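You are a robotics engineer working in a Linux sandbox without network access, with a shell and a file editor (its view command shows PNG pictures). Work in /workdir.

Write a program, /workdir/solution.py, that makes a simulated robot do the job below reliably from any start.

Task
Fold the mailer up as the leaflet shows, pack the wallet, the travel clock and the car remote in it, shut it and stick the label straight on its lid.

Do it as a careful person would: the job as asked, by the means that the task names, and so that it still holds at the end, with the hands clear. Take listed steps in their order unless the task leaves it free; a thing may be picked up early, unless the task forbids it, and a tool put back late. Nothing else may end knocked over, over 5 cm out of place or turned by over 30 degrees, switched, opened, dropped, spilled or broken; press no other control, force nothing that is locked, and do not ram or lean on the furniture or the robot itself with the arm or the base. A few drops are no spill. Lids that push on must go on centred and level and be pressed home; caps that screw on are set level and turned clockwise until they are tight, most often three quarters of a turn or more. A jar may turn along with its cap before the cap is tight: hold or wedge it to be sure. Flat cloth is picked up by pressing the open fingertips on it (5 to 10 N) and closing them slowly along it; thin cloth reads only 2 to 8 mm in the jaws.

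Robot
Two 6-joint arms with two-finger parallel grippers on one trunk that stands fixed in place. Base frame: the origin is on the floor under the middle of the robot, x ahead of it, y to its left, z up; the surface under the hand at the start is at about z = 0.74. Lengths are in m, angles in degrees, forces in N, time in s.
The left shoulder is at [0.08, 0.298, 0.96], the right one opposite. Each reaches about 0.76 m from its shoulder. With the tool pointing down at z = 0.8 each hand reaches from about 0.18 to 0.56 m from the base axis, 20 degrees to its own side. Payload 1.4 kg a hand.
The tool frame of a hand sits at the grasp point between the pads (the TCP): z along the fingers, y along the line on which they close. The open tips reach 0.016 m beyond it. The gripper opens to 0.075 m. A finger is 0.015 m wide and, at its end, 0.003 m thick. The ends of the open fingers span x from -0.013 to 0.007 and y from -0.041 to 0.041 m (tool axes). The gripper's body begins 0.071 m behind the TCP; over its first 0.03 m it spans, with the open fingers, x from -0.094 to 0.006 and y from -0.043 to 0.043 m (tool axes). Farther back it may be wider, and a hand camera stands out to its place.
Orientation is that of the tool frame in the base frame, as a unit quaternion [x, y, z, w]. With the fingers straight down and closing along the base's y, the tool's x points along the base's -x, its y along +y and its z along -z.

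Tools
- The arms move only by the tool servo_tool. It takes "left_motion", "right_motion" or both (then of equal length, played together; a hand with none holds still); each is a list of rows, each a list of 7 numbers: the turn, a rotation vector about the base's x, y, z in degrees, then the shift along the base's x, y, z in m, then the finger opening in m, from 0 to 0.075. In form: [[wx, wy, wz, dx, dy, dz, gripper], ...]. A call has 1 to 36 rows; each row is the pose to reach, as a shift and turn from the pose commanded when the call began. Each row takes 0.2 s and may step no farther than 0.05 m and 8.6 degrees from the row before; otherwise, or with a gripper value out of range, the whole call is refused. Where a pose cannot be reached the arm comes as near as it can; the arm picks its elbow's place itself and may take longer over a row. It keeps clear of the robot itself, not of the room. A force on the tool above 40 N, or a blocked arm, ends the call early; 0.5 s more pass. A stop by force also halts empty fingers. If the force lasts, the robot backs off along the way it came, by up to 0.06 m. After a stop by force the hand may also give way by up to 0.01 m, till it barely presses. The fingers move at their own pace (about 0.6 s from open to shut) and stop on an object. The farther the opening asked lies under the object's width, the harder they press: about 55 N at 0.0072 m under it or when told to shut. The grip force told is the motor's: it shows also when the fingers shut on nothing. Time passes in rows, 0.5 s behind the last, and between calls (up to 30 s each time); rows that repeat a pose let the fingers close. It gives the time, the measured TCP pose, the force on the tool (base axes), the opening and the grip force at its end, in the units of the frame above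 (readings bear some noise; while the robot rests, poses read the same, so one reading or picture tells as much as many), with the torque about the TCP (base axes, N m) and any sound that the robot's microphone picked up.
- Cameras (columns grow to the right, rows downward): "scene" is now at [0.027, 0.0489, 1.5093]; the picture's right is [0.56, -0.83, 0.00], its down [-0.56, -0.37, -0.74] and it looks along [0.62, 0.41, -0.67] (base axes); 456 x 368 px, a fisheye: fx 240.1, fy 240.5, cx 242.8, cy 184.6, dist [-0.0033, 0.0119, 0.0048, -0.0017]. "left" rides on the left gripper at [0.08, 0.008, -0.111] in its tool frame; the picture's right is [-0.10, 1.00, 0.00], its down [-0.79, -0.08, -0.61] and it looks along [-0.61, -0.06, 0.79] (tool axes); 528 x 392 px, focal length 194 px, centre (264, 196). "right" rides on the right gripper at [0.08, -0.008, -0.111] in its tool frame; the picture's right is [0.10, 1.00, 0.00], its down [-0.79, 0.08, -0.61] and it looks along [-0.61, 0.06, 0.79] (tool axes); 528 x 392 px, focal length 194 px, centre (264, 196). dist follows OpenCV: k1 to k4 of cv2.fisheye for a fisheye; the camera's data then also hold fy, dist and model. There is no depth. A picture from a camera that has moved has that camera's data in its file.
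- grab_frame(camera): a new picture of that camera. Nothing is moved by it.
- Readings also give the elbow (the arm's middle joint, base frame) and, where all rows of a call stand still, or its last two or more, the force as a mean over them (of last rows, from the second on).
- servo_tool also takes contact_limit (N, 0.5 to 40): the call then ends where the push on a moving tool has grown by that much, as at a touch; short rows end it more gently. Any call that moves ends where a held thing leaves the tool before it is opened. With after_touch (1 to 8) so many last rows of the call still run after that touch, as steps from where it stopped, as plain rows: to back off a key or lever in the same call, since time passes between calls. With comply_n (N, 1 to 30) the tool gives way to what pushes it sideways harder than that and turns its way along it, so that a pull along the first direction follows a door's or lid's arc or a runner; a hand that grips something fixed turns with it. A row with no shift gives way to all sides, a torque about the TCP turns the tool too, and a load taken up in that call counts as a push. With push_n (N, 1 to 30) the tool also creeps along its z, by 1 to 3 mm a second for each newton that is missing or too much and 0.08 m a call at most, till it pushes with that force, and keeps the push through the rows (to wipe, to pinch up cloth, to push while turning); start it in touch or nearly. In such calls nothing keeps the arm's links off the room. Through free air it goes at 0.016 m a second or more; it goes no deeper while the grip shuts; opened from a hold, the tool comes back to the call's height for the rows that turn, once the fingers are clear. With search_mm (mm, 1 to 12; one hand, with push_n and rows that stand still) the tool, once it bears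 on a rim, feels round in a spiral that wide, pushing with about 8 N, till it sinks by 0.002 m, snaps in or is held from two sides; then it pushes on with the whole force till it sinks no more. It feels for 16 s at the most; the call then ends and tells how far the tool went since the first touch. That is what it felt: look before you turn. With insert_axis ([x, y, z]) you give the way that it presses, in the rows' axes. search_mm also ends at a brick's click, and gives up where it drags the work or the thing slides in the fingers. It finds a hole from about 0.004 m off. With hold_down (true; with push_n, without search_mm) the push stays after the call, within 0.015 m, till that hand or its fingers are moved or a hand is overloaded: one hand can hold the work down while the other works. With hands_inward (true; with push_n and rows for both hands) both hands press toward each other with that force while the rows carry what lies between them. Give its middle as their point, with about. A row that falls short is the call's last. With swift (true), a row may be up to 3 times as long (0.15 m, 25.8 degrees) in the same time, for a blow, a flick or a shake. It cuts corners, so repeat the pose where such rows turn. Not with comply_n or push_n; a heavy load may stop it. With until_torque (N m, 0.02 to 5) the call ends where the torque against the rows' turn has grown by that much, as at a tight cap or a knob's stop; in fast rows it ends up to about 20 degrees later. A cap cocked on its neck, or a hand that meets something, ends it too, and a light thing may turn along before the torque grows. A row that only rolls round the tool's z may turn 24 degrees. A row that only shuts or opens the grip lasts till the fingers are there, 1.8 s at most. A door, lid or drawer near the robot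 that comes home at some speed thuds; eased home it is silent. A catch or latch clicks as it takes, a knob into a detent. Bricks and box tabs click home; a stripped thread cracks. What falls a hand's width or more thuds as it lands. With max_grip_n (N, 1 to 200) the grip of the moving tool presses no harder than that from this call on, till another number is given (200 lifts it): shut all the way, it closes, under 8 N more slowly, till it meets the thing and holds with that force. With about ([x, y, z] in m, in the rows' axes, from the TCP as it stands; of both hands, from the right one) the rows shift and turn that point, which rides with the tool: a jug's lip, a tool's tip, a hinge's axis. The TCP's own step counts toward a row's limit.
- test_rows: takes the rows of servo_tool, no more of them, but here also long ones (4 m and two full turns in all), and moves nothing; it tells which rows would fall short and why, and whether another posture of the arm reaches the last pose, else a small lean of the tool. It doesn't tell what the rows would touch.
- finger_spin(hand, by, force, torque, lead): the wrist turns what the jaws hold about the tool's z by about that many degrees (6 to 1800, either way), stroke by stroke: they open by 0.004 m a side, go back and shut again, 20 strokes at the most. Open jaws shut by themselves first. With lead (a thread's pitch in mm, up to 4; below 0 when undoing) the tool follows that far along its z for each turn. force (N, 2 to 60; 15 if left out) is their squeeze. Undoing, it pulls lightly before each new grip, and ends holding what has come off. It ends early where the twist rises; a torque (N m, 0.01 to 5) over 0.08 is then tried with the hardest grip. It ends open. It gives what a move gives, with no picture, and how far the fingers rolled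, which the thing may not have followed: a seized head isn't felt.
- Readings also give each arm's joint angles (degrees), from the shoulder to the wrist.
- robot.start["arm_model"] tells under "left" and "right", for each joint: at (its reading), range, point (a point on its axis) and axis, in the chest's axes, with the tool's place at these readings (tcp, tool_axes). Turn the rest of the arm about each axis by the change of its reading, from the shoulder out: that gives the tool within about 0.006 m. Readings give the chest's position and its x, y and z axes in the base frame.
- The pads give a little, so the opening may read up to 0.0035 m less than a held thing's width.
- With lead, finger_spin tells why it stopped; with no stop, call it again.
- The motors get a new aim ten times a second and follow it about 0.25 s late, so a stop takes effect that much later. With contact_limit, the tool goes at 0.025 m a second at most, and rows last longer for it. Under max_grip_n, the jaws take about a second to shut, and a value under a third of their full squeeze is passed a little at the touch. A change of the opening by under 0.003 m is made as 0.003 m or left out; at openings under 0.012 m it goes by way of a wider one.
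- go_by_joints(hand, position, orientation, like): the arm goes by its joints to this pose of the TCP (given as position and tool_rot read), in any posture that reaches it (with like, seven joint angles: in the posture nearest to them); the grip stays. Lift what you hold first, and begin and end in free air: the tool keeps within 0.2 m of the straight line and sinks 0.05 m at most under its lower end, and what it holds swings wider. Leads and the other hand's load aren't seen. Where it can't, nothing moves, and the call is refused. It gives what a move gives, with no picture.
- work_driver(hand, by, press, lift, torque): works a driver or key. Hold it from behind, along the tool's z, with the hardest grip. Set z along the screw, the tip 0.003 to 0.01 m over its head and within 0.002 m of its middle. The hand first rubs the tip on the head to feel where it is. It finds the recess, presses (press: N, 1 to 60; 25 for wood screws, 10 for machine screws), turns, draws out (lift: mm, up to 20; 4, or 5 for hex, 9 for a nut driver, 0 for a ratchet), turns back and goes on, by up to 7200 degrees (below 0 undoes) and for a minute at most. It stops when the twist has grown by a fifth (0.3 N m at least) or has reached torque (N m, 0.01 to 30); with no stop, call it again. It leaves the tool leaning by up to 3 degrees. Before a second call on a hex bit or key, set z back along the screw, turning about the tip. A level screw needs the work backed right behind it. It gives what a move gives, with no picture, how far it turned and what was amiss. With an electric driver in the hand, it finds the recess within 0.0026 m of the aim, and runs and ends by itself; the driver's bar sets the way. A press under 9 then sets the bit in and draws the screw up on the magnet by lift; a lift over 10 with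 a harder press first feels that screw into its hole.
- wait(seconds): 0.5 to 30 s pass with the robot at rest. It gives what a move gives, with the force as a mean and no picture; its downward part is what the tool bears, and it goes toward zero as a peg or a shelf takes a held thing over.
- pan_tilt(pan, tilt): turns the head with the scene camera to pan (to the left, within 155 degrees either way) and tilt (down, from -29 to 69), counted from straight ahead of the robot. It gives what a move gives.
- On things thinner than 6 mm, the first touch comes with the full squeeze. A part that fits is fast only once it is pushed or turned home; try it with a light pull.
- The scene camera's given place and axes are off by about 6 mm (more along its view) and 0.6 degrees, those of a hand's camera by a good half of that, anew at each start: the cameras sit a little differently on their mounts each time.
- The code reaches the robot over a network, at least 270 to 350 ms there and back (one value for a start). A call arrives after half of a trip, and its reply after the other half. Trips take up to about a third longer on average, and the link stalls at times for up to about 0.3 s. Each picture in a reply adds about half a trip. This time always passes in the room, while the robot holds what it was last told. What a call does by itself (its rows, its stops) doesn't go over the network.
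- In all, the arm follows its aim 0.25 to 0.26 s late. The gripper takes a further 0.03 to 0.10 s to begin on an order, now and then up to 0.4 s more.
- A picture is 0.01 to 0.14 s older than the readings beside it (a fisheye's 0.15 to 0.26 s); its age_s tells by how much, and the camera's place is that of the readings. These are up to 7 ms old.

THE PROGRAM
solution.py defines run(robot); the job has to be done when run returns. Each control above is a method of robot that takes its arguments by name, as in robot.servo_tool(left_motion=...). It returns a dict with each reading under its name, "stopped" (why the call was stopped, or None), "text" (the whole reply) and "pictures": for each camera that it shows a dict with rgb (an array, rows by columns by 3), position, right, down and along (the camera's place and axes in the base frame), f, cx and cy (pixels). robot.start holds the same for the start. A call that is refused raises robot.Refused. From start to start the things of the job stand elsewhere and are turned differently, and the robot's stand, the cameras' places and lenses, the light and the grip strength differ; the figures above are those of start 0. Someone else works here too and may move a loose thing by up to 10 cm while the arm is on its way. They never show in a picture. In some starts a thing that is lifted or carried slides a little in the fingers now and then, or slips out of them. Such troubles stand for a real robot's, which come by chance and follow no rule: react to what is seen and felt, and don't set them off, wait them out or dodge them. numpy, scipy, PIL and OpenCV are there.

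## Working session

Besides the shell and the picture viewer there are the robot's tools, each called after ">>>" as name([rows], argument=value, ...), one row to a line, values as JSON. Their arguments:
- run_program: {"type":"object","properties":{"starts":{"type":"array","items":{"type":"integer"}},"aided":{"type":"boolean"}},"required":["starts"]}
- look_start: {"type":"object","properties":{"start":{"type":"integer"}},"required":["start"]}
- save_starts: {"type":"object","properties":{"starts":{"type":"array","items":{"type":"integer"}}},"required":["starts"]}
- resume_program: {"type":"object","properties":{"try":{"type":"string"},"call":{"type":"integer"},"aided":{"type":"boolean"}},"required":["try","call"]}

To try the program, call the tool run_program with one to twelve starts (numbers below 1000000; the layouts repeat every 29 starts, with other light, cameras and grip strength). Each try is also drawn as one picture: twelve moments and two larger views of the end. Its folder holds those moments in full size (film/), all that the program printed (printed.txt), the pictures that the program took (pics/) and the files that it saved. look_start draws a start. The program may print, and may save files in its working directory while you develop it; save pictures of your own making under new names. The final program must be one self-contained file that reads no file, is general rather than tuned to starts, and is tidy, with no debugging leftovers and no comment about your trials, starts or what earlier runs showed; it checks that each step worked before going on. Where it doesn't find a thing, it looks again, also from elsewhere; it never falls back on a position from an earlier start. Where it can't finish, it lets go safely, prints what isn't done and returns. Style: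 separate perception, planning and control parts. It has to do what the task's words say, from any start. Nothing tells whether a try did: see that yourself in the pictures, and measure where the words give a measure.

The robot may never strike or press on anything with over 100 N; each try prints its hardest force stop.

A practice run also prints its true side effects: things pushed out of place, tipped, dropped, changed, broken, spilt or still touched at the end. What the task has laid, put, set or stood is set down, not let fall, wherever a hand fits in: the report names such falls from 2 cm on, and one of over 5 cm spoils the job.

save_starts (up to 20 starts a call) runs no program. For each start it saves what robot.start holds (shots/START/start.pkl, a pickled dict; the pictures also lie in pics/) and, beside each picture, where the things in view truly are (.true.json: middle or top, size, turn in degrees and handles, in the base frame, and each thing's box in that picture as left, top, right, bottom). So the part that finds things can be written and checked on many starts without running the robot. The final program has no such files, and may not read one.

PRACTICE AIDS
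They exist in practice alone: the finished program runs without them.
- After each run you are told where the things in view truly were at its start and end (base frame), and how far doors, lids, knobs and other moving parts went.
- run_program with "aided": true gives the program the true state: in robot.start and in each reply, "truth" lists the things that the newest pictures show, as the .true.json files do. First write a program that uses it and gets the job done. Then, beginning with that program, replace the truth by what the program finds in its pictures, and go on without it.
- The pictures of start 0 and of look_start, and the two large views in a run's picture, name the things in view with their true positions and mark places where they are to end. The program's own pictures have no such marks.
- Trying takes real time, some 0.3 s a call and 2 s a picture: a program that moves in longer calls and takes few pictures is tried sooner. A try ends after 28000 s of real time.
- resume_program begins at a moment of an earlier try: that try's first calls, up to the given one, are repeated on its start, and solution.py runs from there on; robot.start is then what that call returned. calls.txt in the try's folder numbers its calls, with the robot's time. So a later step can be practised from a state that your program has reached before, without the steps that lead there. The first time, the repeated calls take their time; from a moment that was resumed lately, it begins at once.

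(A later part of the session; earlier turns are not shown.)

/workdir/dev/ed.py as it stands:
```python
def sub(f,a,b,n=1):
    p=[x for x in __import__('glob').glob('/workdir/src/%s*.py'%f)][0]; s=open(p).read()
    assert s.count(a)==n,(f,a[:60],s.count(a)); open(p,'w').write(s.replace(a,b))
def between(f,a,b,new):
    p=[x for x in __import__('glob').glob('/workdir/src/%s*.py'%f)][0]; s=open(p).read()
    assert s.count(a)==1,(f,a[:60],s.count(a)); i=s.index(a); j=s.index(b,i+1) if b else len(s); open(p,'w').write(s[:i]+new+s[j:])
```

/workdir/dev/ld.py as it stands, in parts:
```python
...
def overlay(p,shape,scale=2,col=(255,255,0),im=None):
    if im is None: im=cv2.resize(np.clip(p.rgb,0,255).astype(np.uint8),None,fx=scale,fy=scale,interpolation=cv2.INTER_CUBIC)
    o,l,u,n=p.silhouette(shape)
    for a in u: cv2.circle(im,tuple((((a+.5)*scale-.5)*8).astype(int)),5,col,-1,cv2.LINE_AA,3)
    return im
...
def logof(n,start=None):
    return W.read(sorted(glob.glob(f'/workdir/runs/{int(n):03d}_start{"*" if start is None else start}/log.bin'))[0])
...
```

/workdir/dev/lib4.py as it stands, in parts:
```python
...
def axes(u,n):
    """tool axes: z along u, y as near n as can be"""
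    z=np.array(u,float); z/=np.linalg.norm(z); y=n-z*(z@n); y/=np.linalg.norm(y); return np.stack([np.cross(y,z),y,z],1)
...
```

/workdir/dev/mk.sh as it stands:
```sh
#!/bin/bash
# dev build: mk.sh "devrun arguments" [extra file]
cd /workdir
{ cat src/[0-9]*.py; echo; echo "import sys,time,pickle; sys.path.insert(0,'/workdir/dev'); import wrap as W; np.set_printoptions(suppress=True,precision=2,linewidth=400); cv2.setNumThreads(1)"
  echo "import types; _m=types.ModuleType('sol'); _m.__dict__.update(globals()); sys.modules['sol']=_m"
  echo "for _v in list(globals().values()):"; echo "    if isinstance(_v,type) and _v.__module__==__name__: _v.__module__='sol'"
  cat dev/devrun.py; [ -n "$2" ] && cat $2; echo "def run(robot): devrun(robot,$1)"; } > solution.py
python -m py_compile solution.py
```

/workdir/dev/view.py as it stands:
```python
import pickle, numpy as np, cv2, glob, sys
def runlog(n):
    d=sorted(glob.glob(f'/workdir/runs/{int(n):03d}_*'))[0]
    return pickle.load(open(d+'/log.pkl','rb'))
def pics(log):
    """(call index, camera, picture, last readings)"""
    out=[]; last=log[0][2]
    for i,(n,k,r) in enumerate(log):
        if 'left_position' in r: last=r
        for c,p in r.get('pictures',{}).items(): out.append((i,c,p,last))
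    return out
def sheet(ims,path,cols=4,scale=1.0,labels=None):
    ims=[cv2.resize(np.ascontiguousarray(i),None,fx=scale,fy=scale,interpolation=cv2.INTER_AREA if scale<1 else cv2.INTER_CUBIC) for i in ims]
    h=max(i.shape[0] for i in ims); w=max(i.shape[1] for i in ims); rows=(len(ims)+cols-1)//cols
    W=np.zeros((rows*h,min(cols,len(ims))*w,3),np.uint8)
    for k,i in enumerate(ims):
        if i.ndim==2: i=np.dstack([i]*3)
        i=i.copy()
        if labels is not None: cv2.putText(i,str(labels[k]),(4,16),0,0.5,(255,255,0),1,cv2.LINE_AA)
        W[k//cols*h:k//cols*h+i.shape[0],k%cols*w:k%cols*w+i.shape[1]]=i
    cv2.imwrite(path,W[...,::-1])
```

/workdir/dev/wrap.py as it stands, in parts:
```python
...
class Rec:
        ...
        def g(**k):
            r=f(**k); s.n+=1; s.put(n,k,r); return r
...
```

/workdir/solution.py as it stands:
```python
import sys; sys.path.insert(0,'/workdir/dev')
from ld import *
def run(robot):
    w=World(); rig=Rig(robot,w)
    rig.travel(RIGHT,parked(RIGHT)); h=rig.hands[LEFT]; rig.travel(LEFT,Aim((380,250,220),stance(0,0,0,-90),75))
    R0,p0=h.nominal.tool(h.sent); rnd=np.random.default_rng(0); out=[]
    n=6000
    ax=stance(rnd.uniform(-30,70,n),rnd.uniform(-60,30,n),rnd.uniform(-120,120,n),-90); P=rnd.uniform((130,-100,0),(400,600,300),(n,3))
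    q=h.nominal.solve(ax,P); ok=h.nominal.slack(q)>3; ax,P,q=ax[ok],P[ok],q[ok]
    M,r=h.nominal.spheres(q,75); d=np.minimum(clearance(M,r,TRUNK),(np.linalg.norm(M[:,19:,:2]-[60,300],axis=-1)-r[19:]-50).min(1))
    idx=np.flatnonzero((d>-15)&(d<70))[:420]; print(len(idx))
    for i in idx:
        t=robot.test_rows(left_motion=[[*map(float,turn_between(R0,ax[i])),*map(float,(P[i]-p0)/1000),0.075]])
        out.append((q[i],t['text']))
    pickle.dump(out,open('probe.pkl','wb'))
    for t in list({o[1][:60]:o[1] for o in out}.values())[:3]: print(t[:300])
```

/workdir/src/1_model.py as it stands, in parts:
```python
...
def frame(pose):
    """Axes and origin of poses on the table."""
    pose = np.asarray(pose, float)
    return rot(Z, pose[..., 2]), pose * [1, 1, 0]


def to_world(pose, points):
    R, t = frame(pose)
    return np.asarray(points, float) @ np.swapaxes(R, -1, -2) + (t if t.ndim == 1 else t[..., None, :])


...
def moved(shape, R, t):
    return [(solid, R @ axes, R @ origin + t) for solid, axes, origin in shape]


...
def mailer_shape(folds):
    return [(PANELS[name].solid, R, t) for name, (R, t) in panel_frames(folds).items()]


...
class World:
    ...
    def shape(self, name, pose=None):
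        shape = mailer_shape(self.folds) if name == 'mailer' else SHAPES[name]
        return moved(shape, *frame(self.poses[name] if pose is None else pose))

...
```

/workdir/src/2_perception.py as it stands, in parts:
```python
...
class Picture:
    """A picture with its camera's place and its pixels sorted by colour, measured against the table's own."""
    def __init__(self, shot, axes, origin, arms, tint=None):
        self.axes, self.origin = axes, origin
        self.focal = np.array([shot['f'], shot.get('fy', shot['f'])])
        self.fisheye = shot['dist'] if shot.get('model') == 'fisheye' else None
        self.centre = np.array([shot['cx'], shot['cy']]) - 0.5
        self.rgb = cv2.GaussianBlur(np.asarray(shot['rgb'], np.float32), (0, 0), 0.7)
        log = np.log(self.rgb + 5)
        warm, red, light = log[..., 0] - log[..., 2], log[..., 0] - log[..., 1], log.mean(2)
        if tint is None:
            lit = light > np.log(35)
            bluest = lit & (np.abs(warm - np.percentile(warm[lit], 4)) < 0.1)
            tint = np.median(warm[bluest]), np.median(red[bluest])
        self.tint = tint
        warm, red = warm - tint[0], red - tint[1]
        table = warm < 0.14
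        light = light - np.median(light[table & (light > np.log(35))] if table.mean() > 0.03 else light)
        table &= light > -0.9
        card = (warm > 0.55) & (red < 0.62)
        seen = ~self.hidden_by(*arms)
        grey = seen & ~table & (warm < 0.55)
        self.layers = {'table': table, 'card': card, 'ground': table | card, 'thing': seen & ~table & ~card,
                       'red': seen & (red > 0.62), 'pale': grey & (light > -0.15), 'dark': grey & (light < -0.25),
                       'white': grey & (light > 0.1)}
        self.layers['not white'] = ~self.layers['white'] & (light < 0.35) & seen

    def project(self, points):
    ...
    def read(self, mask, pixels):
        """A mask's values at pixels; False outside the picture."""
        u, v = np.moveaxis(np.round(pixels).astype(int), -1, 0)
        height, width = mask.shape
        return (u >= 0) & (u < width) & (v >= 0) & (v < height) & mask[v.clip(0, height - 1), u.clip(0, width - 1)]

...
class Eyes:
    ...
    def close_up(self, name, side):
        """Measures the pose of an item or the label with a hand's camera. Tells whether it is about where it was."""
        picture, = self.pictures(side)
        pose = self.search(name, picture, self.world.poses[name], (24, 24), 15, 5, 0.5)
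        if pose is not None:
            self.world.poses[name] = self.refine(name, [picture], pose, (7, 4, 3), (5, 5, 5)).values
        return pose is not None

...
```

View /workdir/v/a.png

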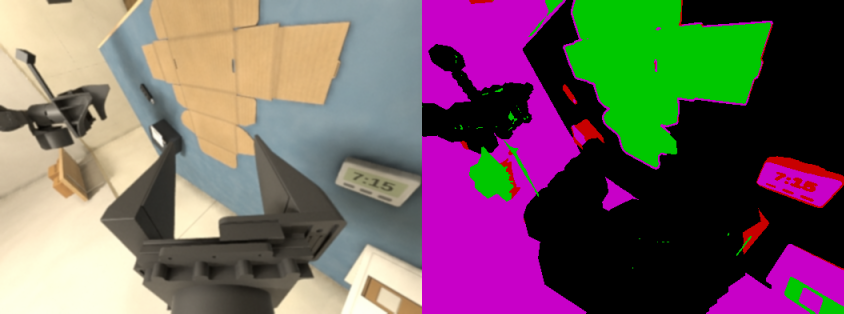

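```bash
cd /workdir; python - <<'E'
exec(open('/workdir/dev/ed.py').read())
sub(2,"card = (warm > 0.55) & (red < 0.62)","card = (warm > 0.55) & (red > 0.2) & (red < 0.62)")
sub(2,"15, 5, 0.5)","15, 5, 0.4)")
E
dev/mk.sh "upto=7"
```

```text
(no output)
```

>>> run_program(starts=[11,6,18,8], aided=true)

```text
start 11: the program ran to its end; ended at 647 s after 229 calls; force stops 0; side effects: none; picture: runs/099_start11/film.png
truly, at the start (base frame, m): mailer middle [0.388, 0.004, 0.741], turned -81.0 degrees; wallet middle [0.401, 0.49, 0.748], turned 153.0 degrees; mailer inside top [0.392, 0.005, 0.743], turned -81.0 degrees; travel clock middle [0.325, 0.33, 0.748], turned 50.0 degrees; car remote middle [0.535, -0.195, 0.748], turned 34.0 degrees; label middle [0.376, -0.354, 0.815], turned -106.0 degrees; mailer left inner wall middle [0.355, 0.213, 0.741], turned to -0.0 degrees (shut 90.0, open 0.0); mailer left wall top middle [0.361, 0.175, 0.741], turned to -0.0 degrees (shut 90.0, open 0.0); mailer left outer wall middle [0.367, 0.137, 0.741], turned to -0.0 degrees (shut 90.0, open 0.0); label feeder middle [0.422, -0.367, 0.777], turned -106.0 degrees; mailer left back ear middle [0.451, 0.133, 0.741], turned to 0.0 degrees (shut 90.0, open 0.0); mailer left front ear middle [0.288, 0.107, 0.741], turned to -0.0 degrees (shut 90.0, open 0.0); mailer left lid wing middle [0.534, 0.142, 0.741], turned to 0.0 degrees (shut 90.0, open 0.0); mailer back wall middle [0.471, 0.018, 0.741], turned to -0.0 degrees (shut 90.0, open 0.0); mailer front wall middle [0.305, -0.009, 0.741], turned to 0.0 degrees (shut 90.0, open 0.0); mailer lid middle [0.553, 0.031, 0.741], turned to -0.0 degrees (shut 90.0, open 0.0)
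truly, at the end (base frame, m): mailer middle [0.423, 0.071, 0.742], turned -86.0 degrees; wallet middle [0.401, 0.49, 0.748], turned 153.0 degrees; mailer inside top [0.427, 0.072, 0.743], turned -86.0 degrees; travel clock middle [0.393, 0.374, 0.748], turned -18.0 degrees; car remote middle [0.57, -0.199, 0.748], turned 10.0 degrees; label middle [0.376, -0.354, 0.815], turned -106.0 degrees; label feeder middle [0.422, -0.367, 0.777], turned -106.0 degrees; mailer left inner wall middle [0.409, 0.269, 0.768], turned to 50.4 degrees (shut 90.0, open 0.0); mailer left front ear middle [0.357, 0.183, 0.774], turned to -1.1 degrees (shut 90.0, open 0.0)
truly, parts that move: mailer left inner wall turns from 90 (shut) to 0 (open) degrees: -0 at the start, -0 to 86 on the way, 50.4 at the end; mailer left wall top turns from 90 (shut) to 0 (open) degrees: -0 at the start, -0.2 to 14.9 on the way, -0.1 at the end; mailer left outer wall turns from 90 (shut) to 0 (open) degrees: -0 at the start, -0.1 to 3 on the way, 0 at the end; mailer left back ear turns from 90 (shut) to 0 (open) degrees: 0 at the start, -1.3 to 0.2 on the way, -1.3 at the end; mailer left front ear turns from 90 (shut) to 0 (open) degrees: -0 at the start, -1.3 to 0.1 on the way, -1.1 at the end; mailer left lid wing turns from 90 (shut) to 0 (open) degrees: 0 at the start, 0 to 0.4 on the way, 0.4 at the end; mailer back wall turns from 90 (shut) to 0 (open) degrees: -0 at the start, -0 to 74.7 on the way, 70.2 at the end; mailer front wall turns from 90 (shut) to 0 (open) degrees: 0 at the start, 0 to 116.1 on the way, 75.9 at the end
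FAIL build the right side: Trouble('the right back ear panel does not stay folded') 646

start 6: the program ran to its end; ended at 2011 s after 871 calls; force stops 0; side effects: none; picture: runs/099_start6/film.png
truly, at the start (base frame, m): mailer middle [0.422, 0.165, 0.741], turned 79.0 degrees; wallet middle [0.366, 0.442, 0.748], turned -65.0 degrees; mailer inside top [0.418, 0.166, 0.743], turned 79.0 degrees; travel clock middle [0.527, 0.546, 0.748], turned 0.0 degrees; car remote middle [0.346, -0.231, 0.748], turned -124.0 degrees; label middle [0.58, -0.202, 0.815], turned -108.0 degrees; mailer right back ear middle [0.364, 0.296, 0.741], turned to 0.0 degrees (shut 90.0, open 0.0); mailer right outer wall middle [0.448, 0.296, 0.741], turned to -0.0 degrees (shut 90.0, open 0.0); mailer right wall top middle [0.456, 0.334, 0.741], turned to -0.0 degrees (shut 90.0, open 0.0); mailer left back ear middle [0.318, 0.067, 0.741], turned to 0.0 degrees (shut 90.0, open 0.0); mailer right lid wing middle [0.281, 0.308, 0.741], turned to 0.0 degrees (shut 90.0, open 0.0); mailer left inner wall middle [0.38, -0.042, 0.741], turned to -0.0 degrees (shut 90.0, open 0.0); mailer left wall top middle [0.388, -0.005, 0.741], turned to -0.0 degrees (shut 90.0, open 0.0); mailer left lid wing middle [0.237, 0.087, 0.741], turned to 0.0 degrees (shut 90.0, open 0.0); mailer right inner wall middle [0.463, 0.372, 0.741], turned to -0.0 degrees (shut 90.0, open 0.0); mailer left outer wall middle [0.395, 0.034, 0.741], turned to -0.0 degrees (shut 90.0, open 0.0)
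truly, at the end (base frame, m): mailer middle [0.414, 0.042, 0.742], turned -7.0 degrees; wallet middle [0.424, 0.475, 0.748], turned -159.0 degrees; mailer inside top [0.414, 0.046, 0.743], turned -7.0 degrees; travel clock middle [0.527, 0.546, 0.748], turned 0.0 degrees; car remote middle [0.4, -0.323, 0.748], turned -154.0 degrees; label middle [0.58, -0.202, 0.815], turned -108.0 degrees; mailer left lid wing middle [0.321, 0.221, 0.742], turned to 0.1 degrees (shut 90.0, open 0.0); mailer tuck flap middle [0.443, 0.287, 0.742], turned to 0.0 degrees (shut 90.0, open 0.0)
truly, parts that move: mailer right back ear turns from 90 (shut) to 0 (open) degrees: 0 at the start, 0 to 0.1 on the way, 0.1 at the end; mailer right outer wall turns from 90 (shut) to 0 (open) degrees: -0 at the start, -0 to -0 on the way, -0 at the end; mailer right wall top turns from 90 (shut) to 0 (open) degrees: -0 at the start, -0 to -0 on the way, 0 at the end; mailer left back ear turns from 90 (shut) to 0 (open) degrees: 0 at the start, 0 to 0.1 on the way, 0.1 at the end; mailer right lid wing turns from 90 (shut) to 0 (open) degrees: 0 at the start, -0.3 to 0 on the way, 0 at the end; mailer left inner wall turns from 90 (shut) to 0 (open) degrees: -0 at the start, -0 to -0 on the way, -0 at the end; mailer left wall top turns from 90 (shut) to 0 (open) degrees: -0 at the start, -0 to -0 on the way, -0 at the end; mailer left lid wing turns from 90 (shut) to 0 (open) degrees: 0 at the start, 0 to 0.1 on the way, 0.1 at the end
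Interrupted: the wallet cannot be taken up.
Interrupted: the wallet cannot be taken up.
Interrupted: the wallet cannot be taken up.
Interrupted: the wallet cannot be taken up.
Interrupted: the wallet lies in the way.
Interrupted: the wallet cannot be taken up.
Interrupted: the wallet cannot be taken up.
Interrupted: the wallet cannot be taken up.
Interrupted: the wallet cannot be taken up.
Interrupted: the wallet lies in the way.
Interrupted: the wallet cannot be taken up.
Interrupted: the wallet cannot be taken up.
Interrupted: the wallet cannot be taken up.
Interrupted: the wallet cannot be taken up.
Interrupted: the wallet lies in the way.
Interrupted: the wallet cannot be taken up.
Interrupted: the wallet cannot be taken up.
Interrupted: the wallet cannot be taken up.
Interrupted: the wallet cannot be taken up.
Interrupted: the wallet lies in the way.
Interrupted: the wallet cannot be taken up.
Interrupted: the wallet cannot be taken up.
Interrupted: the wallet cannot be taken up.
Interrupted: the wallet cannot be taken up.
Interrupted: the wallet lies in the way.
Interrupted: the wallet cannot be taken up.
Interrupted: the wallet cannot be taken up.
Interrupted: the wallet cannot be taken up.
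Interrupted: the wallet cannot be taken up.
FAIL lay the blank straight: Trouble('the blank does not get to its place') 2011

start 18: the program ran to its end; ended at 99 s after 63 calls; force stops 0; side effects: none; picture: runs/099_start18/film.png
truly, at the start (base frame, m): mailer middle [0.213, 0.166, 0.741], turned -82.0 degrees; wallet middle [0.336, 0.557, 0.748], turned -147.0 degrees; mailer inside top [0.217, 0.167, 0.743], turned -82.0 degrees; travel clock middle [0.358, 0.432, 0.748], turned 148.0 degrees; car remote middle [0.237, -0.195, 0.748], turned 115.0 degrees; label middle [0.378, -0.28, 0.815], turned -89.0 degrees; label feeder middle [0.426, -0.28, 0.777], turned -89.0 degrees; mailer left back ear middle [0.279, 0.293, 0.741], turned to 0.0 degrees (shut 90.0, open 0.0); mailer left outer wall middle [0.194, 0.299, 0.741], turned to -0.0 degrees (shut 90.0, open 0.0); mailer left wall top middle [0.189, 0.338, 0.741], turned to -0.0 degrees (shut 90.0, open 0.0); mailer left lid wing middle [0.362, 0.302, 0.741], turned to 0.0 degrees (shut 90.0, open 0.0); mailer back wall middle [0.297, 0.178, 0.741], turned to -0.0 degrees (shut 90.0, open 0.0); mailer left inner wall middle [0.183, 0.375, 0.741], turned to -0.0 degrees (shut 90.0, open 0.0); mailer lid middle [0.379, 0.19, 0.741], turned to -0.0 degrees (shut 90.0, open 0.0); mailer front wall middle [0.13, 0.155, 0.741], turned to -0.0 degrees (shut 90.0, open 0.0); mailer tuck flap middle [0.457, 0.201, 0.741], turned to -0.0 degrees (shut 90.0, open 0.0)
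truly, at the end (base frame, m): mailer middle [0.213, 0.166, 0.741], turned -82.0 degrees; wallet middle [0.336, 0.557, 0.748], turned -147.0 degrees; mailer inside top [0.217, 0.167, 0.743], turned -82.0 degrees; travel clock middle [0.358, 0.432, 0.748], turned 148.0 degrees; car remote middle [0.237, -0.195, 0.748], turned 115.0 degrees; label middle [0.378, -0.28, 0.815], turned -89.0 degrees; mailer left inner wall middle [0.183, 0.375, 0.741], turned to -0.0 degrees (shut 90.0, open 0.0); mailer left wall top middle [0.189, 0.338, 0.741], turned to -0.0 degrees (shut 90.0, open 0.0); mailer left outer wall middle [0.194, 0.299, 0.741], turned to -0.0 degrees (shut 90.0, open 0.0); mailer left back ear middle [0.279, 0.293, 0.741], turned to 0.0 degrees (shut 90.0, open 0.0); mailer left lid wing middle [0.362, 0.302, 0.741], turned to 0.0 degrees (shut 90.0, open 0.0); label feeder middle [0.426, -0.28, 0.777], turned -89.0 degrees; mailer back wall middle [0.297, 0.178, 0.741], turned to -0.0 degrees (shut 90.0, open 0.0)
truly, parts that move: mailer left back ear turns from 90 (shut) to 0 (open) degrees: 0 at the start, 0 to 0 on the way, 0 at the end; mailer left outer wall turns from 90 (shut) to 0 (open) degrees: -0 at the start, -0 to -0 on the way, -0 at the end; mailer left wall top turns from 90 (shut) to 0 (open) degrees: -0 at the start, -0 to -0 on the way, -0 at the end; mailer left lid wing turns from 90 (shut) to 0 (open) degrees: 0 at the start, 0 to 0 on the way, 0 at the end; mailer back wall turns from 90 (shut) to 0 (open) degrees: -0 at the start, -0 to -0 on the way, -0 at the end; mailer left inner wall turns from 90 (shut) to 0 (open) degrees: -0 at the start, -0 to -0 on the way, -0 at the end; mailer lid turns from 90 (shut) to 0 (open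) degrees: -0 at the start, -0 to -0 on the way, -0 at the end; mailer front wall turns from 90 (shut) to 0 (open) degrees: -0 at the start, -0 to -0 on the way, -0 at the end
FAIL lay the blank straight: Trouble('there is no room to work on the table') 96

start 8: the program ran to its end; ended at 2202 s after 916 calls; force stops 0; side effects: none; picture: runs/099_start8/film.png
truly, at the start (base frame, m): mailer middle [0.549, 0.127, 0.741], turned 106.0 degrees; wallet middle [0.487, 0.422, 0.748], turned 128.0 degrees; mailer inside top [0.545, 0.126, 0.743], turned 106.0 degrees; travel clock middle [0.615, 0.419, 0.748], turned -116.0 degrees; car remote middle [0.494, -0.431, 0.748], turned -71.0 degrees; label middle [0.647, -0.343, 0.815], turned -76.0 degrees; mailer right lid wing middle [0.357, 0.188, 0.741], turned to 0.0 degrees (shut 90.0, open 0.0); mailer tuck flap middle [0.312, 0.057, 0.741], turned to -0.0 degrees (shut 90.0, open 0.0); mailer lid middle [0.388, 0.079, 0.741], turned to -0.0 degrees (shut 90.0, open 0.0); mailer right back ear middle [0.436, 0.215, 0.741], turned to 0.0 degrees (shut 90.0, open 0.0); mailer back wall middle [0.467, 0.103, 0.741], turned to -0.0 degrees (shut 90.0, open 0.0); mailer left lid wing middle [0.421, -0.029, 0.741], turned to 0.0 degrees (shut 90.0, open 0.0); mailer right outer wall middle [0.511, 0.255, 0.741], turned to -0.0 degrees (shut 90.0, open 0.0); mailer right wall top middle [0.5, 0.293, 0.741], turned to -0.0 degrees (shut 90.0, open 0.0); mailer left back ear middle [0.502, -0.008, 0.741], turned to 0.0 degrees (shut 90.0, open 0.0); mailer right inner wall middle [0.489, 0.329, 0.741], turned to -0.0 degrees (shut 90.0, open 0.0)
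truly, at the end (base frame, m): mailer middle [0.51, 0.082, 0.742], turned 176.0 degrees; wallet middle [0.424, 0.013, 0.751], turned 35.0 degrees; mailer inside top [0.509, 0.078, 0.743], turned 176.0 degrees; travel clock middle [0.615, 0.419, 0.748], turned -116.0 degrees; car remote middle [0.494, -0.431, 0.748], turned -71.0 degrees; label middle [0.647, -0.343, 0.815], turned -76.0 degrees
truly, parts that move: mailer right lid wing turns from 90 (shut) to 0 (open) degrees: 0 at the start, 0 to 0 on the way, 0 at the end; mailer tuck flap turns from 90 (shut) to 0 (open) degrees: -0 at the start, -0 to -0 on the way, 0 at the end; mailer lid turns from 90 (shut) to 0 (open) degrees: -0 at the start, -0 to -0 on the way, 0 at the end; mailer right back ear turns from 90 (shut) to 0 (open) degrees: 0 at the start, 0 to 0 on the way, 0 at the end; mailer back wall turns from 90 (shut) to 0 (open) degrees: -0 at the start, -0 to -0 on the way, -0 at the end; mailer left lid wing turns from 90 (shut) to 0 (open) degrees: 0 at the start, 0 to 0.1 on the way, 0.1 at the end; mailer right outer wall turns from 90 (shut) to 0 (open) degrees: -0 at the start, -0 to 0.1 on the way, 0 at the end; mailer right wall top turns from 90 (shut) to 0 (open) degrees: -0 at the start, -0.1 to -0 on the way, 0 at the end
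Interrupted: the wallet cannot be taken up.
Interrupted: the wallet cannot be taken up.
Interrupted: the wallet cannot be taken up.
Interrupted: the wallet cannot be taken up.
Interrupted: the wallet lies in the way.
Interrupted: the wallet cannot be taken up.
Interrupted: the wallet cannot be taken up.
Interrupted: the wallet cannot be taken up.
Interrupted: the wallet cannot be taken up.
Interrupted: the wallet lies in the way.
Interrupted: the wallet cannot be taken up.
Interrupted: the wallet cannot be taken up.
Interrupted: the wallet cannot be taken up.
Interrupted: the wallet cannot be taken up.
Interrupted: the wallet lies in the way.
Interrupted: the wallet cannot be taken up.
Interrupted: the wallet cannot be taken up.
Interrupted: the wallet cannot be taken up.
Interrupted: the wallet cannot be taken up.
Interrupted: the wallet lies in the way.
Interrupted: the wallet cannot be taken up.
Interrupted: the wallet cannot be taken up.
Interrupted: the wallet cannot be taken up.
Interrupted: the wallet cannot be taken up.
Interrupted: the wallet lies in the way.
Interrupted: the wallet cannot be taken up.
Interrupted: the wallet cannot be taken up.
Interrupted: the wallet cannot be taken up.
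Interrupted: the wallet cannot be taken up.
Interrupted: the wallet lies in the way.
Interrupted: the wallet cannot be taken up.
Interrupted: the wallet cannot be taken up.
Interrupted: the wallet cannot be taken up.
Interrupted: the wallet cannot be taken up.
Interrupted: the wallet lies in the way.
Interrupted: the wallet cannot be taken up.
Interrupted: the wallet has slipped out of the jaws.
FAIL lay the blank straight: Trouble('the blank does not get to its place') 2202
```

```bash
cd /workdir; cut -c1-250 runs/099_start11/dev.txt; for s in 6 8 18; do echo; head -24 runs/099_start$s/dev.txt | cut -c1-250; done
```

```text
  2     2 == 0 find the things
  7    11 == 1 measure the arms
 60   115 cal [0.1 1.6 0.7 0.8 0.3 0.7 0.4 2.  1.5 1.2 1.5 1.3 1.2 0.9 1.1 0.9 1.4 0.1] [-0.4 -0.   0.4  1.1 -1.2  3.7 -0.2  0.2  0.  -3.1  2.2  4.   0.1 -0.8 -0.2  4.  -1.9 -0.9 -0.1  0.3 -0.4 -0.5  0.4 -1.4 -0.2  0.1 -0.  -7.   1.3  3.3 -0.1 -1.  -
 60   115 gauge [-2.2  0.8 -0.2]
 60   115 == 2 lay the blank straight
 60   115 > put_aside clock
 63   125 close clock True scene err [3.9 5.1 0.4] err [ 1.5 -0.7  0.7]
 64   130 > carry clock -1 [401. 373.   6.] w 49.1
 68   142 > put_aside remote
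 71   148 close remote True scene err [-1.4 -3.8 -8. ] err [-1.6  0.9  2.7]
 72   153 > carry remote 1 [ 576. -199.    6.] w 33.4
 76   165 > drag_stroke [386.   5. -81.] [395.  35. -82.]
 84   189 look [] [393.  30. -82.] moved [-2. -5. -0.]  | err [ 0.6 -0.8  0.1]  sh 0.96 0.1s 
 84   189 places {'prise': (395, 35, -82), 'tilt': (395, 35, -82), 'walls': (395, -5, -82), 'right': (410, 55, -90), 'left': (410, 55, -90), 'pack': (425, 35, -90), 'shut': (425, -5, -90)}
 84   189 == 3 raise the inner walls
 87   189 look [] [393.  30. -82.] moved [-1.  1. -0.]  | err [ 0.6 -0.7  0.1]  sh 0.96 0.1s 
 98   229 look ['right inner'] [394.  29. -82.] moved [ 0. -0. -0.] rt=3 ri=44 | err [ 0.  -0.5  0.3]  sh 0.93 0.1s 
109   268 look ['left inner'] [394.  29. -82.] moved [-0.  1. -0.] li=46 rt=3 ri=44 | err [ 0.5 -0.2  0.2]  sh 0.90 0.1s 
109   268 == 4 raise the long walls
124   319 look ['front'] [398.  29. -82.] moved [ 4.  0. -0.] li=48 ri=72 | err [-0.6 -0.5  0.3]  sh 0.77 0.1s 
139   376 look ['back'] [396.  29. -81.] moved [-1.  0.  1.] li=50 ri=72 | err [-0.8  0.2 -0.2]  sh 0.65 0.1s 
149   402 look [] [399.  -3. -81.] moved [4. 2. 1.] li=50 ri=71 | err [-0.6  0.1 -0.6]  sh 0.66 0.1s 
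156   425 look ['front'] [401.  -2. -82.] moved [ 3.  1. -0.] li=50 ri=71 | err [ 0.1  0.4 -0.1]  sh 0.64 0.1s 
163   444 look ['front'] [401.  -2. -82.] moved [-0. -0.  0.] li=50 ri=71 | err [ 0.1  0.3 -0.1]  sh 0.68 0.2s 
171   472 look ['back'] [399.  -2. -82.] moved [-2. -0.  0.] li=50 ri=71 | err [-0.1  0.   0.4]  sh 0.65 0.2s 
179   497 look ['back'] [399.  -2. -82.] moved [ 0. -0. -0.] li=50 ri=71 | err [-0.2 -0.3  0.4]  sh 0.63 0.2s 
184   508 look ['right inner'] [399.  -4. -81.] moved [ 0. -2.  1.] li=50 rt=3 ri=47 | err [-0.4 -0.9 -0.4]  sh 0.66 0.1s 
184   508 == 5 build the right side
192   525 look [] [407.  56. -90.] moved [-3.  1. -0.] li=50 ba=73 fr=90 li=3 ri=47 | err [-1.1 -1.1  0.5]  sh 0.62 0.1s 
199   550 look ['right back ear'] [414.  62. -86.] moved [8. 7. 4.] li=50 ba=72 fr=90 li=3 ri=48 | err [-0.3 -1.  -0.2] fr=-5 sh 0.63 0.1s 
207   576 look ['right back ear'] [417.  67. -86.] moved [3. 6. 0.] li=50 ba=75 fr=90 li=3 ri=51 | err [-0.3 -1.3  0.2]  sh 0.65 0.1s 
215   603 look ['right back ear'] [419.  69. -85.] moved [2. 3. 1.] li=50 ba=74 fr=89 li=3 ri=51 | err [-0.7 -1.1 -0.3]  sh 0.65 0.1s 
223   630 look ['right back ear'] [420.  71. -85.] moved [2. 3. 0.] li=50 ba=71 fr=89 li=3 ri=51 | err [ 0.  -1.2  0.2]  sh 0.63 0.1s 
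223   630 FAIL build the right side: Trouble('the right back ear panel does not stay folded') 
223   630 > back_off
227   635 end li=50 ba=70 fr=76 li=3 rbe=19 ri=50
229   646 END FAIL build the right side: Trouble('the right back ear panel does not stay folded')

  2     2 == 0 find the things
  7    14 == 1 measure the arms
 66   118 cal [0.1 0.8 0.5 0.9 1.7 0.8 0.9 0.7 1.5 0.9 0.6 1.1 1.  0.8 1.7 1.  0.8 0.1] [ 0.5  0.5 -0.   1.7  3.6  1.1  0.3  0.   0.   0.1 -0.7  2.1  0.1 -1.1  0.3  1.1  2.7 -1.   0.1  0.4  0.3  1.1  1.2  0.   0.   0.  -0.  -0.5  0.6  2.7  0.1 -1.2  
 66   118 gauge [-5.3 -2.  -0.5]
 66   118 == 2 lay the blank straight
 66   118 > put_aside wallet
 69   125 close wallet True scene err [-2.6 -0.3 -0.2] err [-1.7  1.   0.3]
 74   141 close wallet True scene err [-2.1  0.4  0.1] err [-2.1 -1.5 -1.1]
 79   158 close wallet True scene err [-2.2 -0.7  0. ] err [-2.   0.3  0.3]
 84   169 close wallet True scene err [-1.7 -0.2 -0.8] err [-1.8  0.6  0.3]
 89   186 close wallet True scene err [-2.3  0.5  0.4] err [-1.9 -1.7 -0.7]
 91   195 > back_off
 92   195 > put_aside wallet
 95   197 close wallet True scene err [-1.9 -0.2  2.6] err [-1.5 -1.2 -0.5]
100   209 close wallet True scene err [-2.2 -0.6  0.4] err [-1.6 -1.4 -1.5]
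105   220 close wallet True scene err [-2.5  0.  -0.3] err [ 1.7 -1.   1.6]
110   232 close wallet True scene err [-2.4 -0.9 -1.1] err [4.4 0.6 0.2]
115   243 close wallet True scene err [-2.2 -0.  -0.6] err [-1.4 -1.9 -1.2]
117   252 > back_off
118   252 > put_aside wallet
121   255 close wallet True scene err [-1.9  0.1  0.7] err [-1.2 -1.5 -0.7]
126   267 close wallet True scene err [-2.1  0.1 -0.7] err [-1.5 -1.9 -1.2]
131   278 close wallet True scene err [-2.6 -0.1  1.7] err [-1.8 -2.4 -0.4]
136   290 close wallet True scene err [-2.   0.4  0.8] err [-2.6  0.9 -0.7]

  2     2 == 0 find the things
  7    12 == 1 measure the arms
 60   110 cal [0.1 0.2 0.8 1.4 1.2 1.1 1.5 0.6 1.2 0.8 0.8 1.9 1.2 1.7 1.3 0.8 1.8 0.1] [-0.5  0.1  0.2  3.2  1.7  4.3 -0.4 -0.  -0.   1.   4.2 -2.3  0.  -1.  -0.3  7.3 -0.7 -3.2  0.7  0.1 -0.3 -0.9  5.6  2.  -0.1 -0.4  0.  -0.9  0.6  2.9  0.3 -1.2  
 60   110 gauge [-0.4 -9.  -0.4]
 60   110 == 2 lay the blank straight
 60   110 > put_aside wallet
 63   118 close wallet True scene err [1.9 0.4 0.1] err [ 4.6 -1.7 -1.3]
 68   130 close wallet True scene err [2.5 1.5 0.2] err [ 3.6  0.2 -0.7]
 73   142 close wallet True scene err [2.1 1.9 0.6] err [ 4.1 -1.6 -0.6]
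 78   153 close wallet True scene err [3.  0.9 0.6] err [ 4.3 -0.4 -0.6]
 83   165 close wallet True scene err [2.6 0.7 2.4] err [ 3.  -1.1 -0.4]
 85   175 > back_off
 86   175 > put_aside wallet
 89   178 close wallet True scene err [3.4 1.8 0.2] err [ 4.4 -1.3 -0.6]
 94   190 close wallet True scene err [3.5 2.  0.3] err [ 5.1 -3.4 -0.9]
 99   202 close wallet True scene err [3.2 2.4 2.7] err [ 4.  -0.3 -1.1]
104   214 close wallet True scene err [3.4 2.  1.1] err [ 4.  -0.8 -1.1]
109   226 close wallet True scene err [3.8 1.8 1.2] err [ 4.8 -0.9 -0.4]
111   236 > back_off
112   236 > put_aside wallet
115   239 close wallet True scene err [3.2 2.  0.7] err [ 4.6 -0.6 -0.6]
120   251 close wallet True scene err [2.6 1.9 0.4] err [ 3.7 -0.8 -0.3]
125   263 close wallet True scene err [2.4 2.6 2.9] err [ 3.4 -1.9 -0.2]
130   275 close wallet True scene err [2.3 2.5 1.7] err [ 3.4 -1.6 -0.9]

  2     2 == 0 find the things
  7    11 == 1 measure the arms
 60    96 cal [0.2 1.  1.1 0.6 0.3 1.1 1.  0.5 0.7 0.9 1.4 1.4 0.7 0.4 0.2 0.6 0.6 0.1] [  0.7   0.5  -0.3  -1.9   1.4   0.7   0.    0.   -0.   -1.1   4.    0.5   0.1  -1.2   0.4  -5.3   1.5   1.    0.5   0.3   0.6   1.2   1.2   2.    0.1   0.1   0.1
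 60    96 gauge [-1.7  3.8  0.7]
 60    96 == 2 lay the blank straight
 60    96 FAIL lay the blank straight: Trouble('there is no room to work on the table') 
 60    96 > back_off
 63    96 end 
 63    96 END FAIL lay the blank straight: Trouble('there is no room to work on the table')
```

```bash
cd /workdir; cat > /tmp/a.py <<'E'
exec(open('/workdir/dev/ld.py').read())
for st,rng in ((6,(66,82)),(8,(60,76))):
  L=logof(99,st)
  for i,n,k,r in L:
    if n=='servo_tool' and rng[0]<=i<=rng[1]:
        h='left'; print(st,i,list(k),len(k.get('left_motion',[])),'cmd w',k.get('left_motion',[[0]*7])[-1][6],'pos',(np.array(r['left_position'])*1000-TABLE_TOP).round(),'w',r['left_width'],r['left_gripper_force'],r['left_contact_force'],[ (t['centre'],t['yaw'],t['tilt']) for t in r.get('truth',[]) if t['name']=='wallet'])
E
python /tmp/a.py
```

```text
6 68 ['left_motion'] 15 cmd w 0.075 pos [373. 423.  88.] w 0.0749 0.0 [-0.4, 0.4, 0.9] [([0.366, 0.442, 0.748], -65.0, 0)]
6 70 ['left_motion'] 19 cmd w 0.0 pos [364. 448.  57.] w 0.049 49.5 [-0.4, 0.3, -1.4] [([0.367, 0.443, 0.783], -65.0, 0)]
6 71 ['left_motion'] 13 cmd w 0.063 pos [375. 425. 122.] w 0.0631 0.0 [-0.3, 0.1, -0.9] [([0.367, 0.442, 0.748], -63.0, 0)]
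6 73 ['left_motion'] 29 cmd w 0.075 pos [353. 467.  86.] w 0.0749 0.0 [0.2, -0.5, 0.4] [([0.367, 0.442, 0.748], -63.0, 0)]
6 75 ['left_motion'] 19 cmd w 0.0 pos [366. 443.  55.] w 0.049 46.5 [-1.0, 0.4, -1.9] [([0.366, 0.442, 0.784], -64.0, 1)]
6 76 ['left_motion'] 13 cmd w 0.063 pos [354. 467. 122.] w 0.0631 0.1 [-2.3, -2.6, -1.3] [([0.369, 0.442, 0.748], -65.0, 0)]
6 78 ['left_motion'] 29 cmd w 0.075 pos [377. 423.  86.] w 0.0749 0.1 [-1.8, 0.2, 0.4] [([0.369, 0.442, 0.748], -65.0, 0)]
6 80 ['left_motion'] 19 cmd w 0.0 pos [366. 448.  57.] w 0.049 50.3 [1.0, -0.1, -0.7] [([0.369, 0.443, 0.784], -65.0, 0)]
6 81 ['left_motion'] 13 cmd w 0.063 pos [377. 425. 124.] w 0.0631 0.1 [1.0, 0.6, 0.3] [([0.368, 0.443, 0.748], -66.0, 0)]
8 62 ['left_motion'] 17 cmd w 0.075 pos [471. 436.  83.] w 0.0751 0.1 [-2.0, -0.9, 0.9] [([0.487, 0.422, 0.748], 128.0, 0)]
8 64 ['left_motion'] 19 cmd w 0.0 pos [487. 415.  49.] w 0.0486 47.8 [-4.9, -0.8, -0.4] [([0.486, 0.422, 0.78], 127.0, 0)]
8 65 ['left_motion'] 13 cmd w 0.06259999999999999 pos [472. 436. 116.] w 0.0626 0.1 [1.0, -0.1, -1.9] [([0.489, 0.423, 0.748], 127.0, 0)]
8 67 ['left_motion'] 5 cmd w 0.075 pos [473. 440.  84.] w 0.0745 0.0 [-0.2, -0.7, 0.2] [([0.489, 0.423, 0.748], 127.0, 0)]
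8 69 ['left_motion'] 19 cmd w 0.0 pos [486. 419.  50.] w 0.0486 50.0 [0.0, -0.5, -3.2] [([0.488, 0.423, 0.783], 127.0, 1)]
8 70 ['left_motion'] 13 cmd w 0.06259999999999999 pos [473. 439. 116.] w 0.0626 0.0 [-0.2, 0.3, -1.3] [([0.484, 0.419, 0.748], 134.0, 0)]
8 72 ['left_motion'] 5 cmd w 0.075 pos [463. 432.  83.] w 0.0745 0.0 [0.1, 0.2, 1.3] [([0.484, 0.419, 0.748], 134.0, 0)]
8 74 ['left_motion'] 19 cmd w 0.0 pos [482. 413.  50.] w 0.0484 50.2 [1.9, 0.8, -2.1] [([0.483, 0.418, 0.78], 134.0, 0)]
8 75 ['left_motion'] 13 cmd w 0.0624 pos [467. 430. 115.] w 0.0625 0.1 [0.8, 0.0, -1.4] [([0.484, 0.418, 0.748], 127.0, 0)]
```

```bash
cd /workdir; cat > dev/looks.py <<'E'
from ld import *
def looks(run,start):
    """(call, data, pictures) for every look"""
    L=logof(run,start); G=[(i,k['camera'],r['pictures'][k['camera']]) for i,n,k,r in L if n=='grab_frame']; out=[]
    for i,n,k,d in L:
        if n=='mark' and k=='look':
            shots=[g for g in G if g[0]<=i][-len(d['places']):]
            out.append((i,d,lambda d=d,shots=shots:[Picture(s[2],a,o,d['arms'],t) for s,(a,o,t) in zip(shots,d['places'])]))
    return out
def wire(p,shape,im,scale,col=(255,255,0)):
    for solid,R,t in shape:
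        P=solid.points[::1]@R.T+t; P=P[(P-p.origin)@p.axes[:,2]>20]
        for a in p.project(P): cv2.circle(im,tuple((((a+.5)*scale-.5)*8).astype(int)),3,col,-1,cv2.LINE_AA,3)
    return im
def crop(p,im,pose,scale,size):
    c=p.project(to_world(pose,[[0,30,50]]))[0]*scale; c=np.clip(c,0,im.shape[1::-1]).astype(int); w,h=size
    return np.pad(im,((h//2,h//2),(w//2,w//2),(0,0)))[c[1]:c[1]+h,c[0]:c[0]+w]
def show(run,start,calls,scale=1.6,size=(400,340),mode='sil'):
    ims=[];lab=[]
    for i,d,ps in looks(run,start):
        if i in calls:
            pose,F=d['got']; shape=moved(mailer_shape(F),*frame(pose)); print(i,{k:round(float(v)) for k,v in F.items() if abs(v)>3})
            for p in ps():
                im=cv2.resize(np.clip(p.rgb,0,255).astype(np.uint8),None,fx=scale,fy=scale,interpolation=cv2.INTER_CUBIC)
                im=overlay(p,shape,scale,im=im) if mode=='sil' else wire(p,shape,im,scale) if mode=='wire' else im
                ims.append(crop(p,im,pose,scale,size)); lab.append(i)
    sheet(ims,'/workdir/v/a.png',3,1,lab)
if __name__=='__main__': show(int(sys.argv[1]),int(sys.argv[2]),eval(sys.argv[3]),**eval('dict(%s)'%(sys.argv[4] if len(sys.argv)>4 else '')))
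E
cd dev; python looks.py 99 11 "(124,139,156,171)"
```

```text
124 {'front': 36, 'right inner': 70, 'left inner': 48}
139 {'front': 37, 'back': 27, 'right inner': 70, 'left inner': 50}
156 {'front': 70, 'back': 30, 'lid': -5, 'right inner': 68, 'left inner': 49}
171 {'front': 75, 'back': 68, 'right inner': 68, 'left inner': 50}
```

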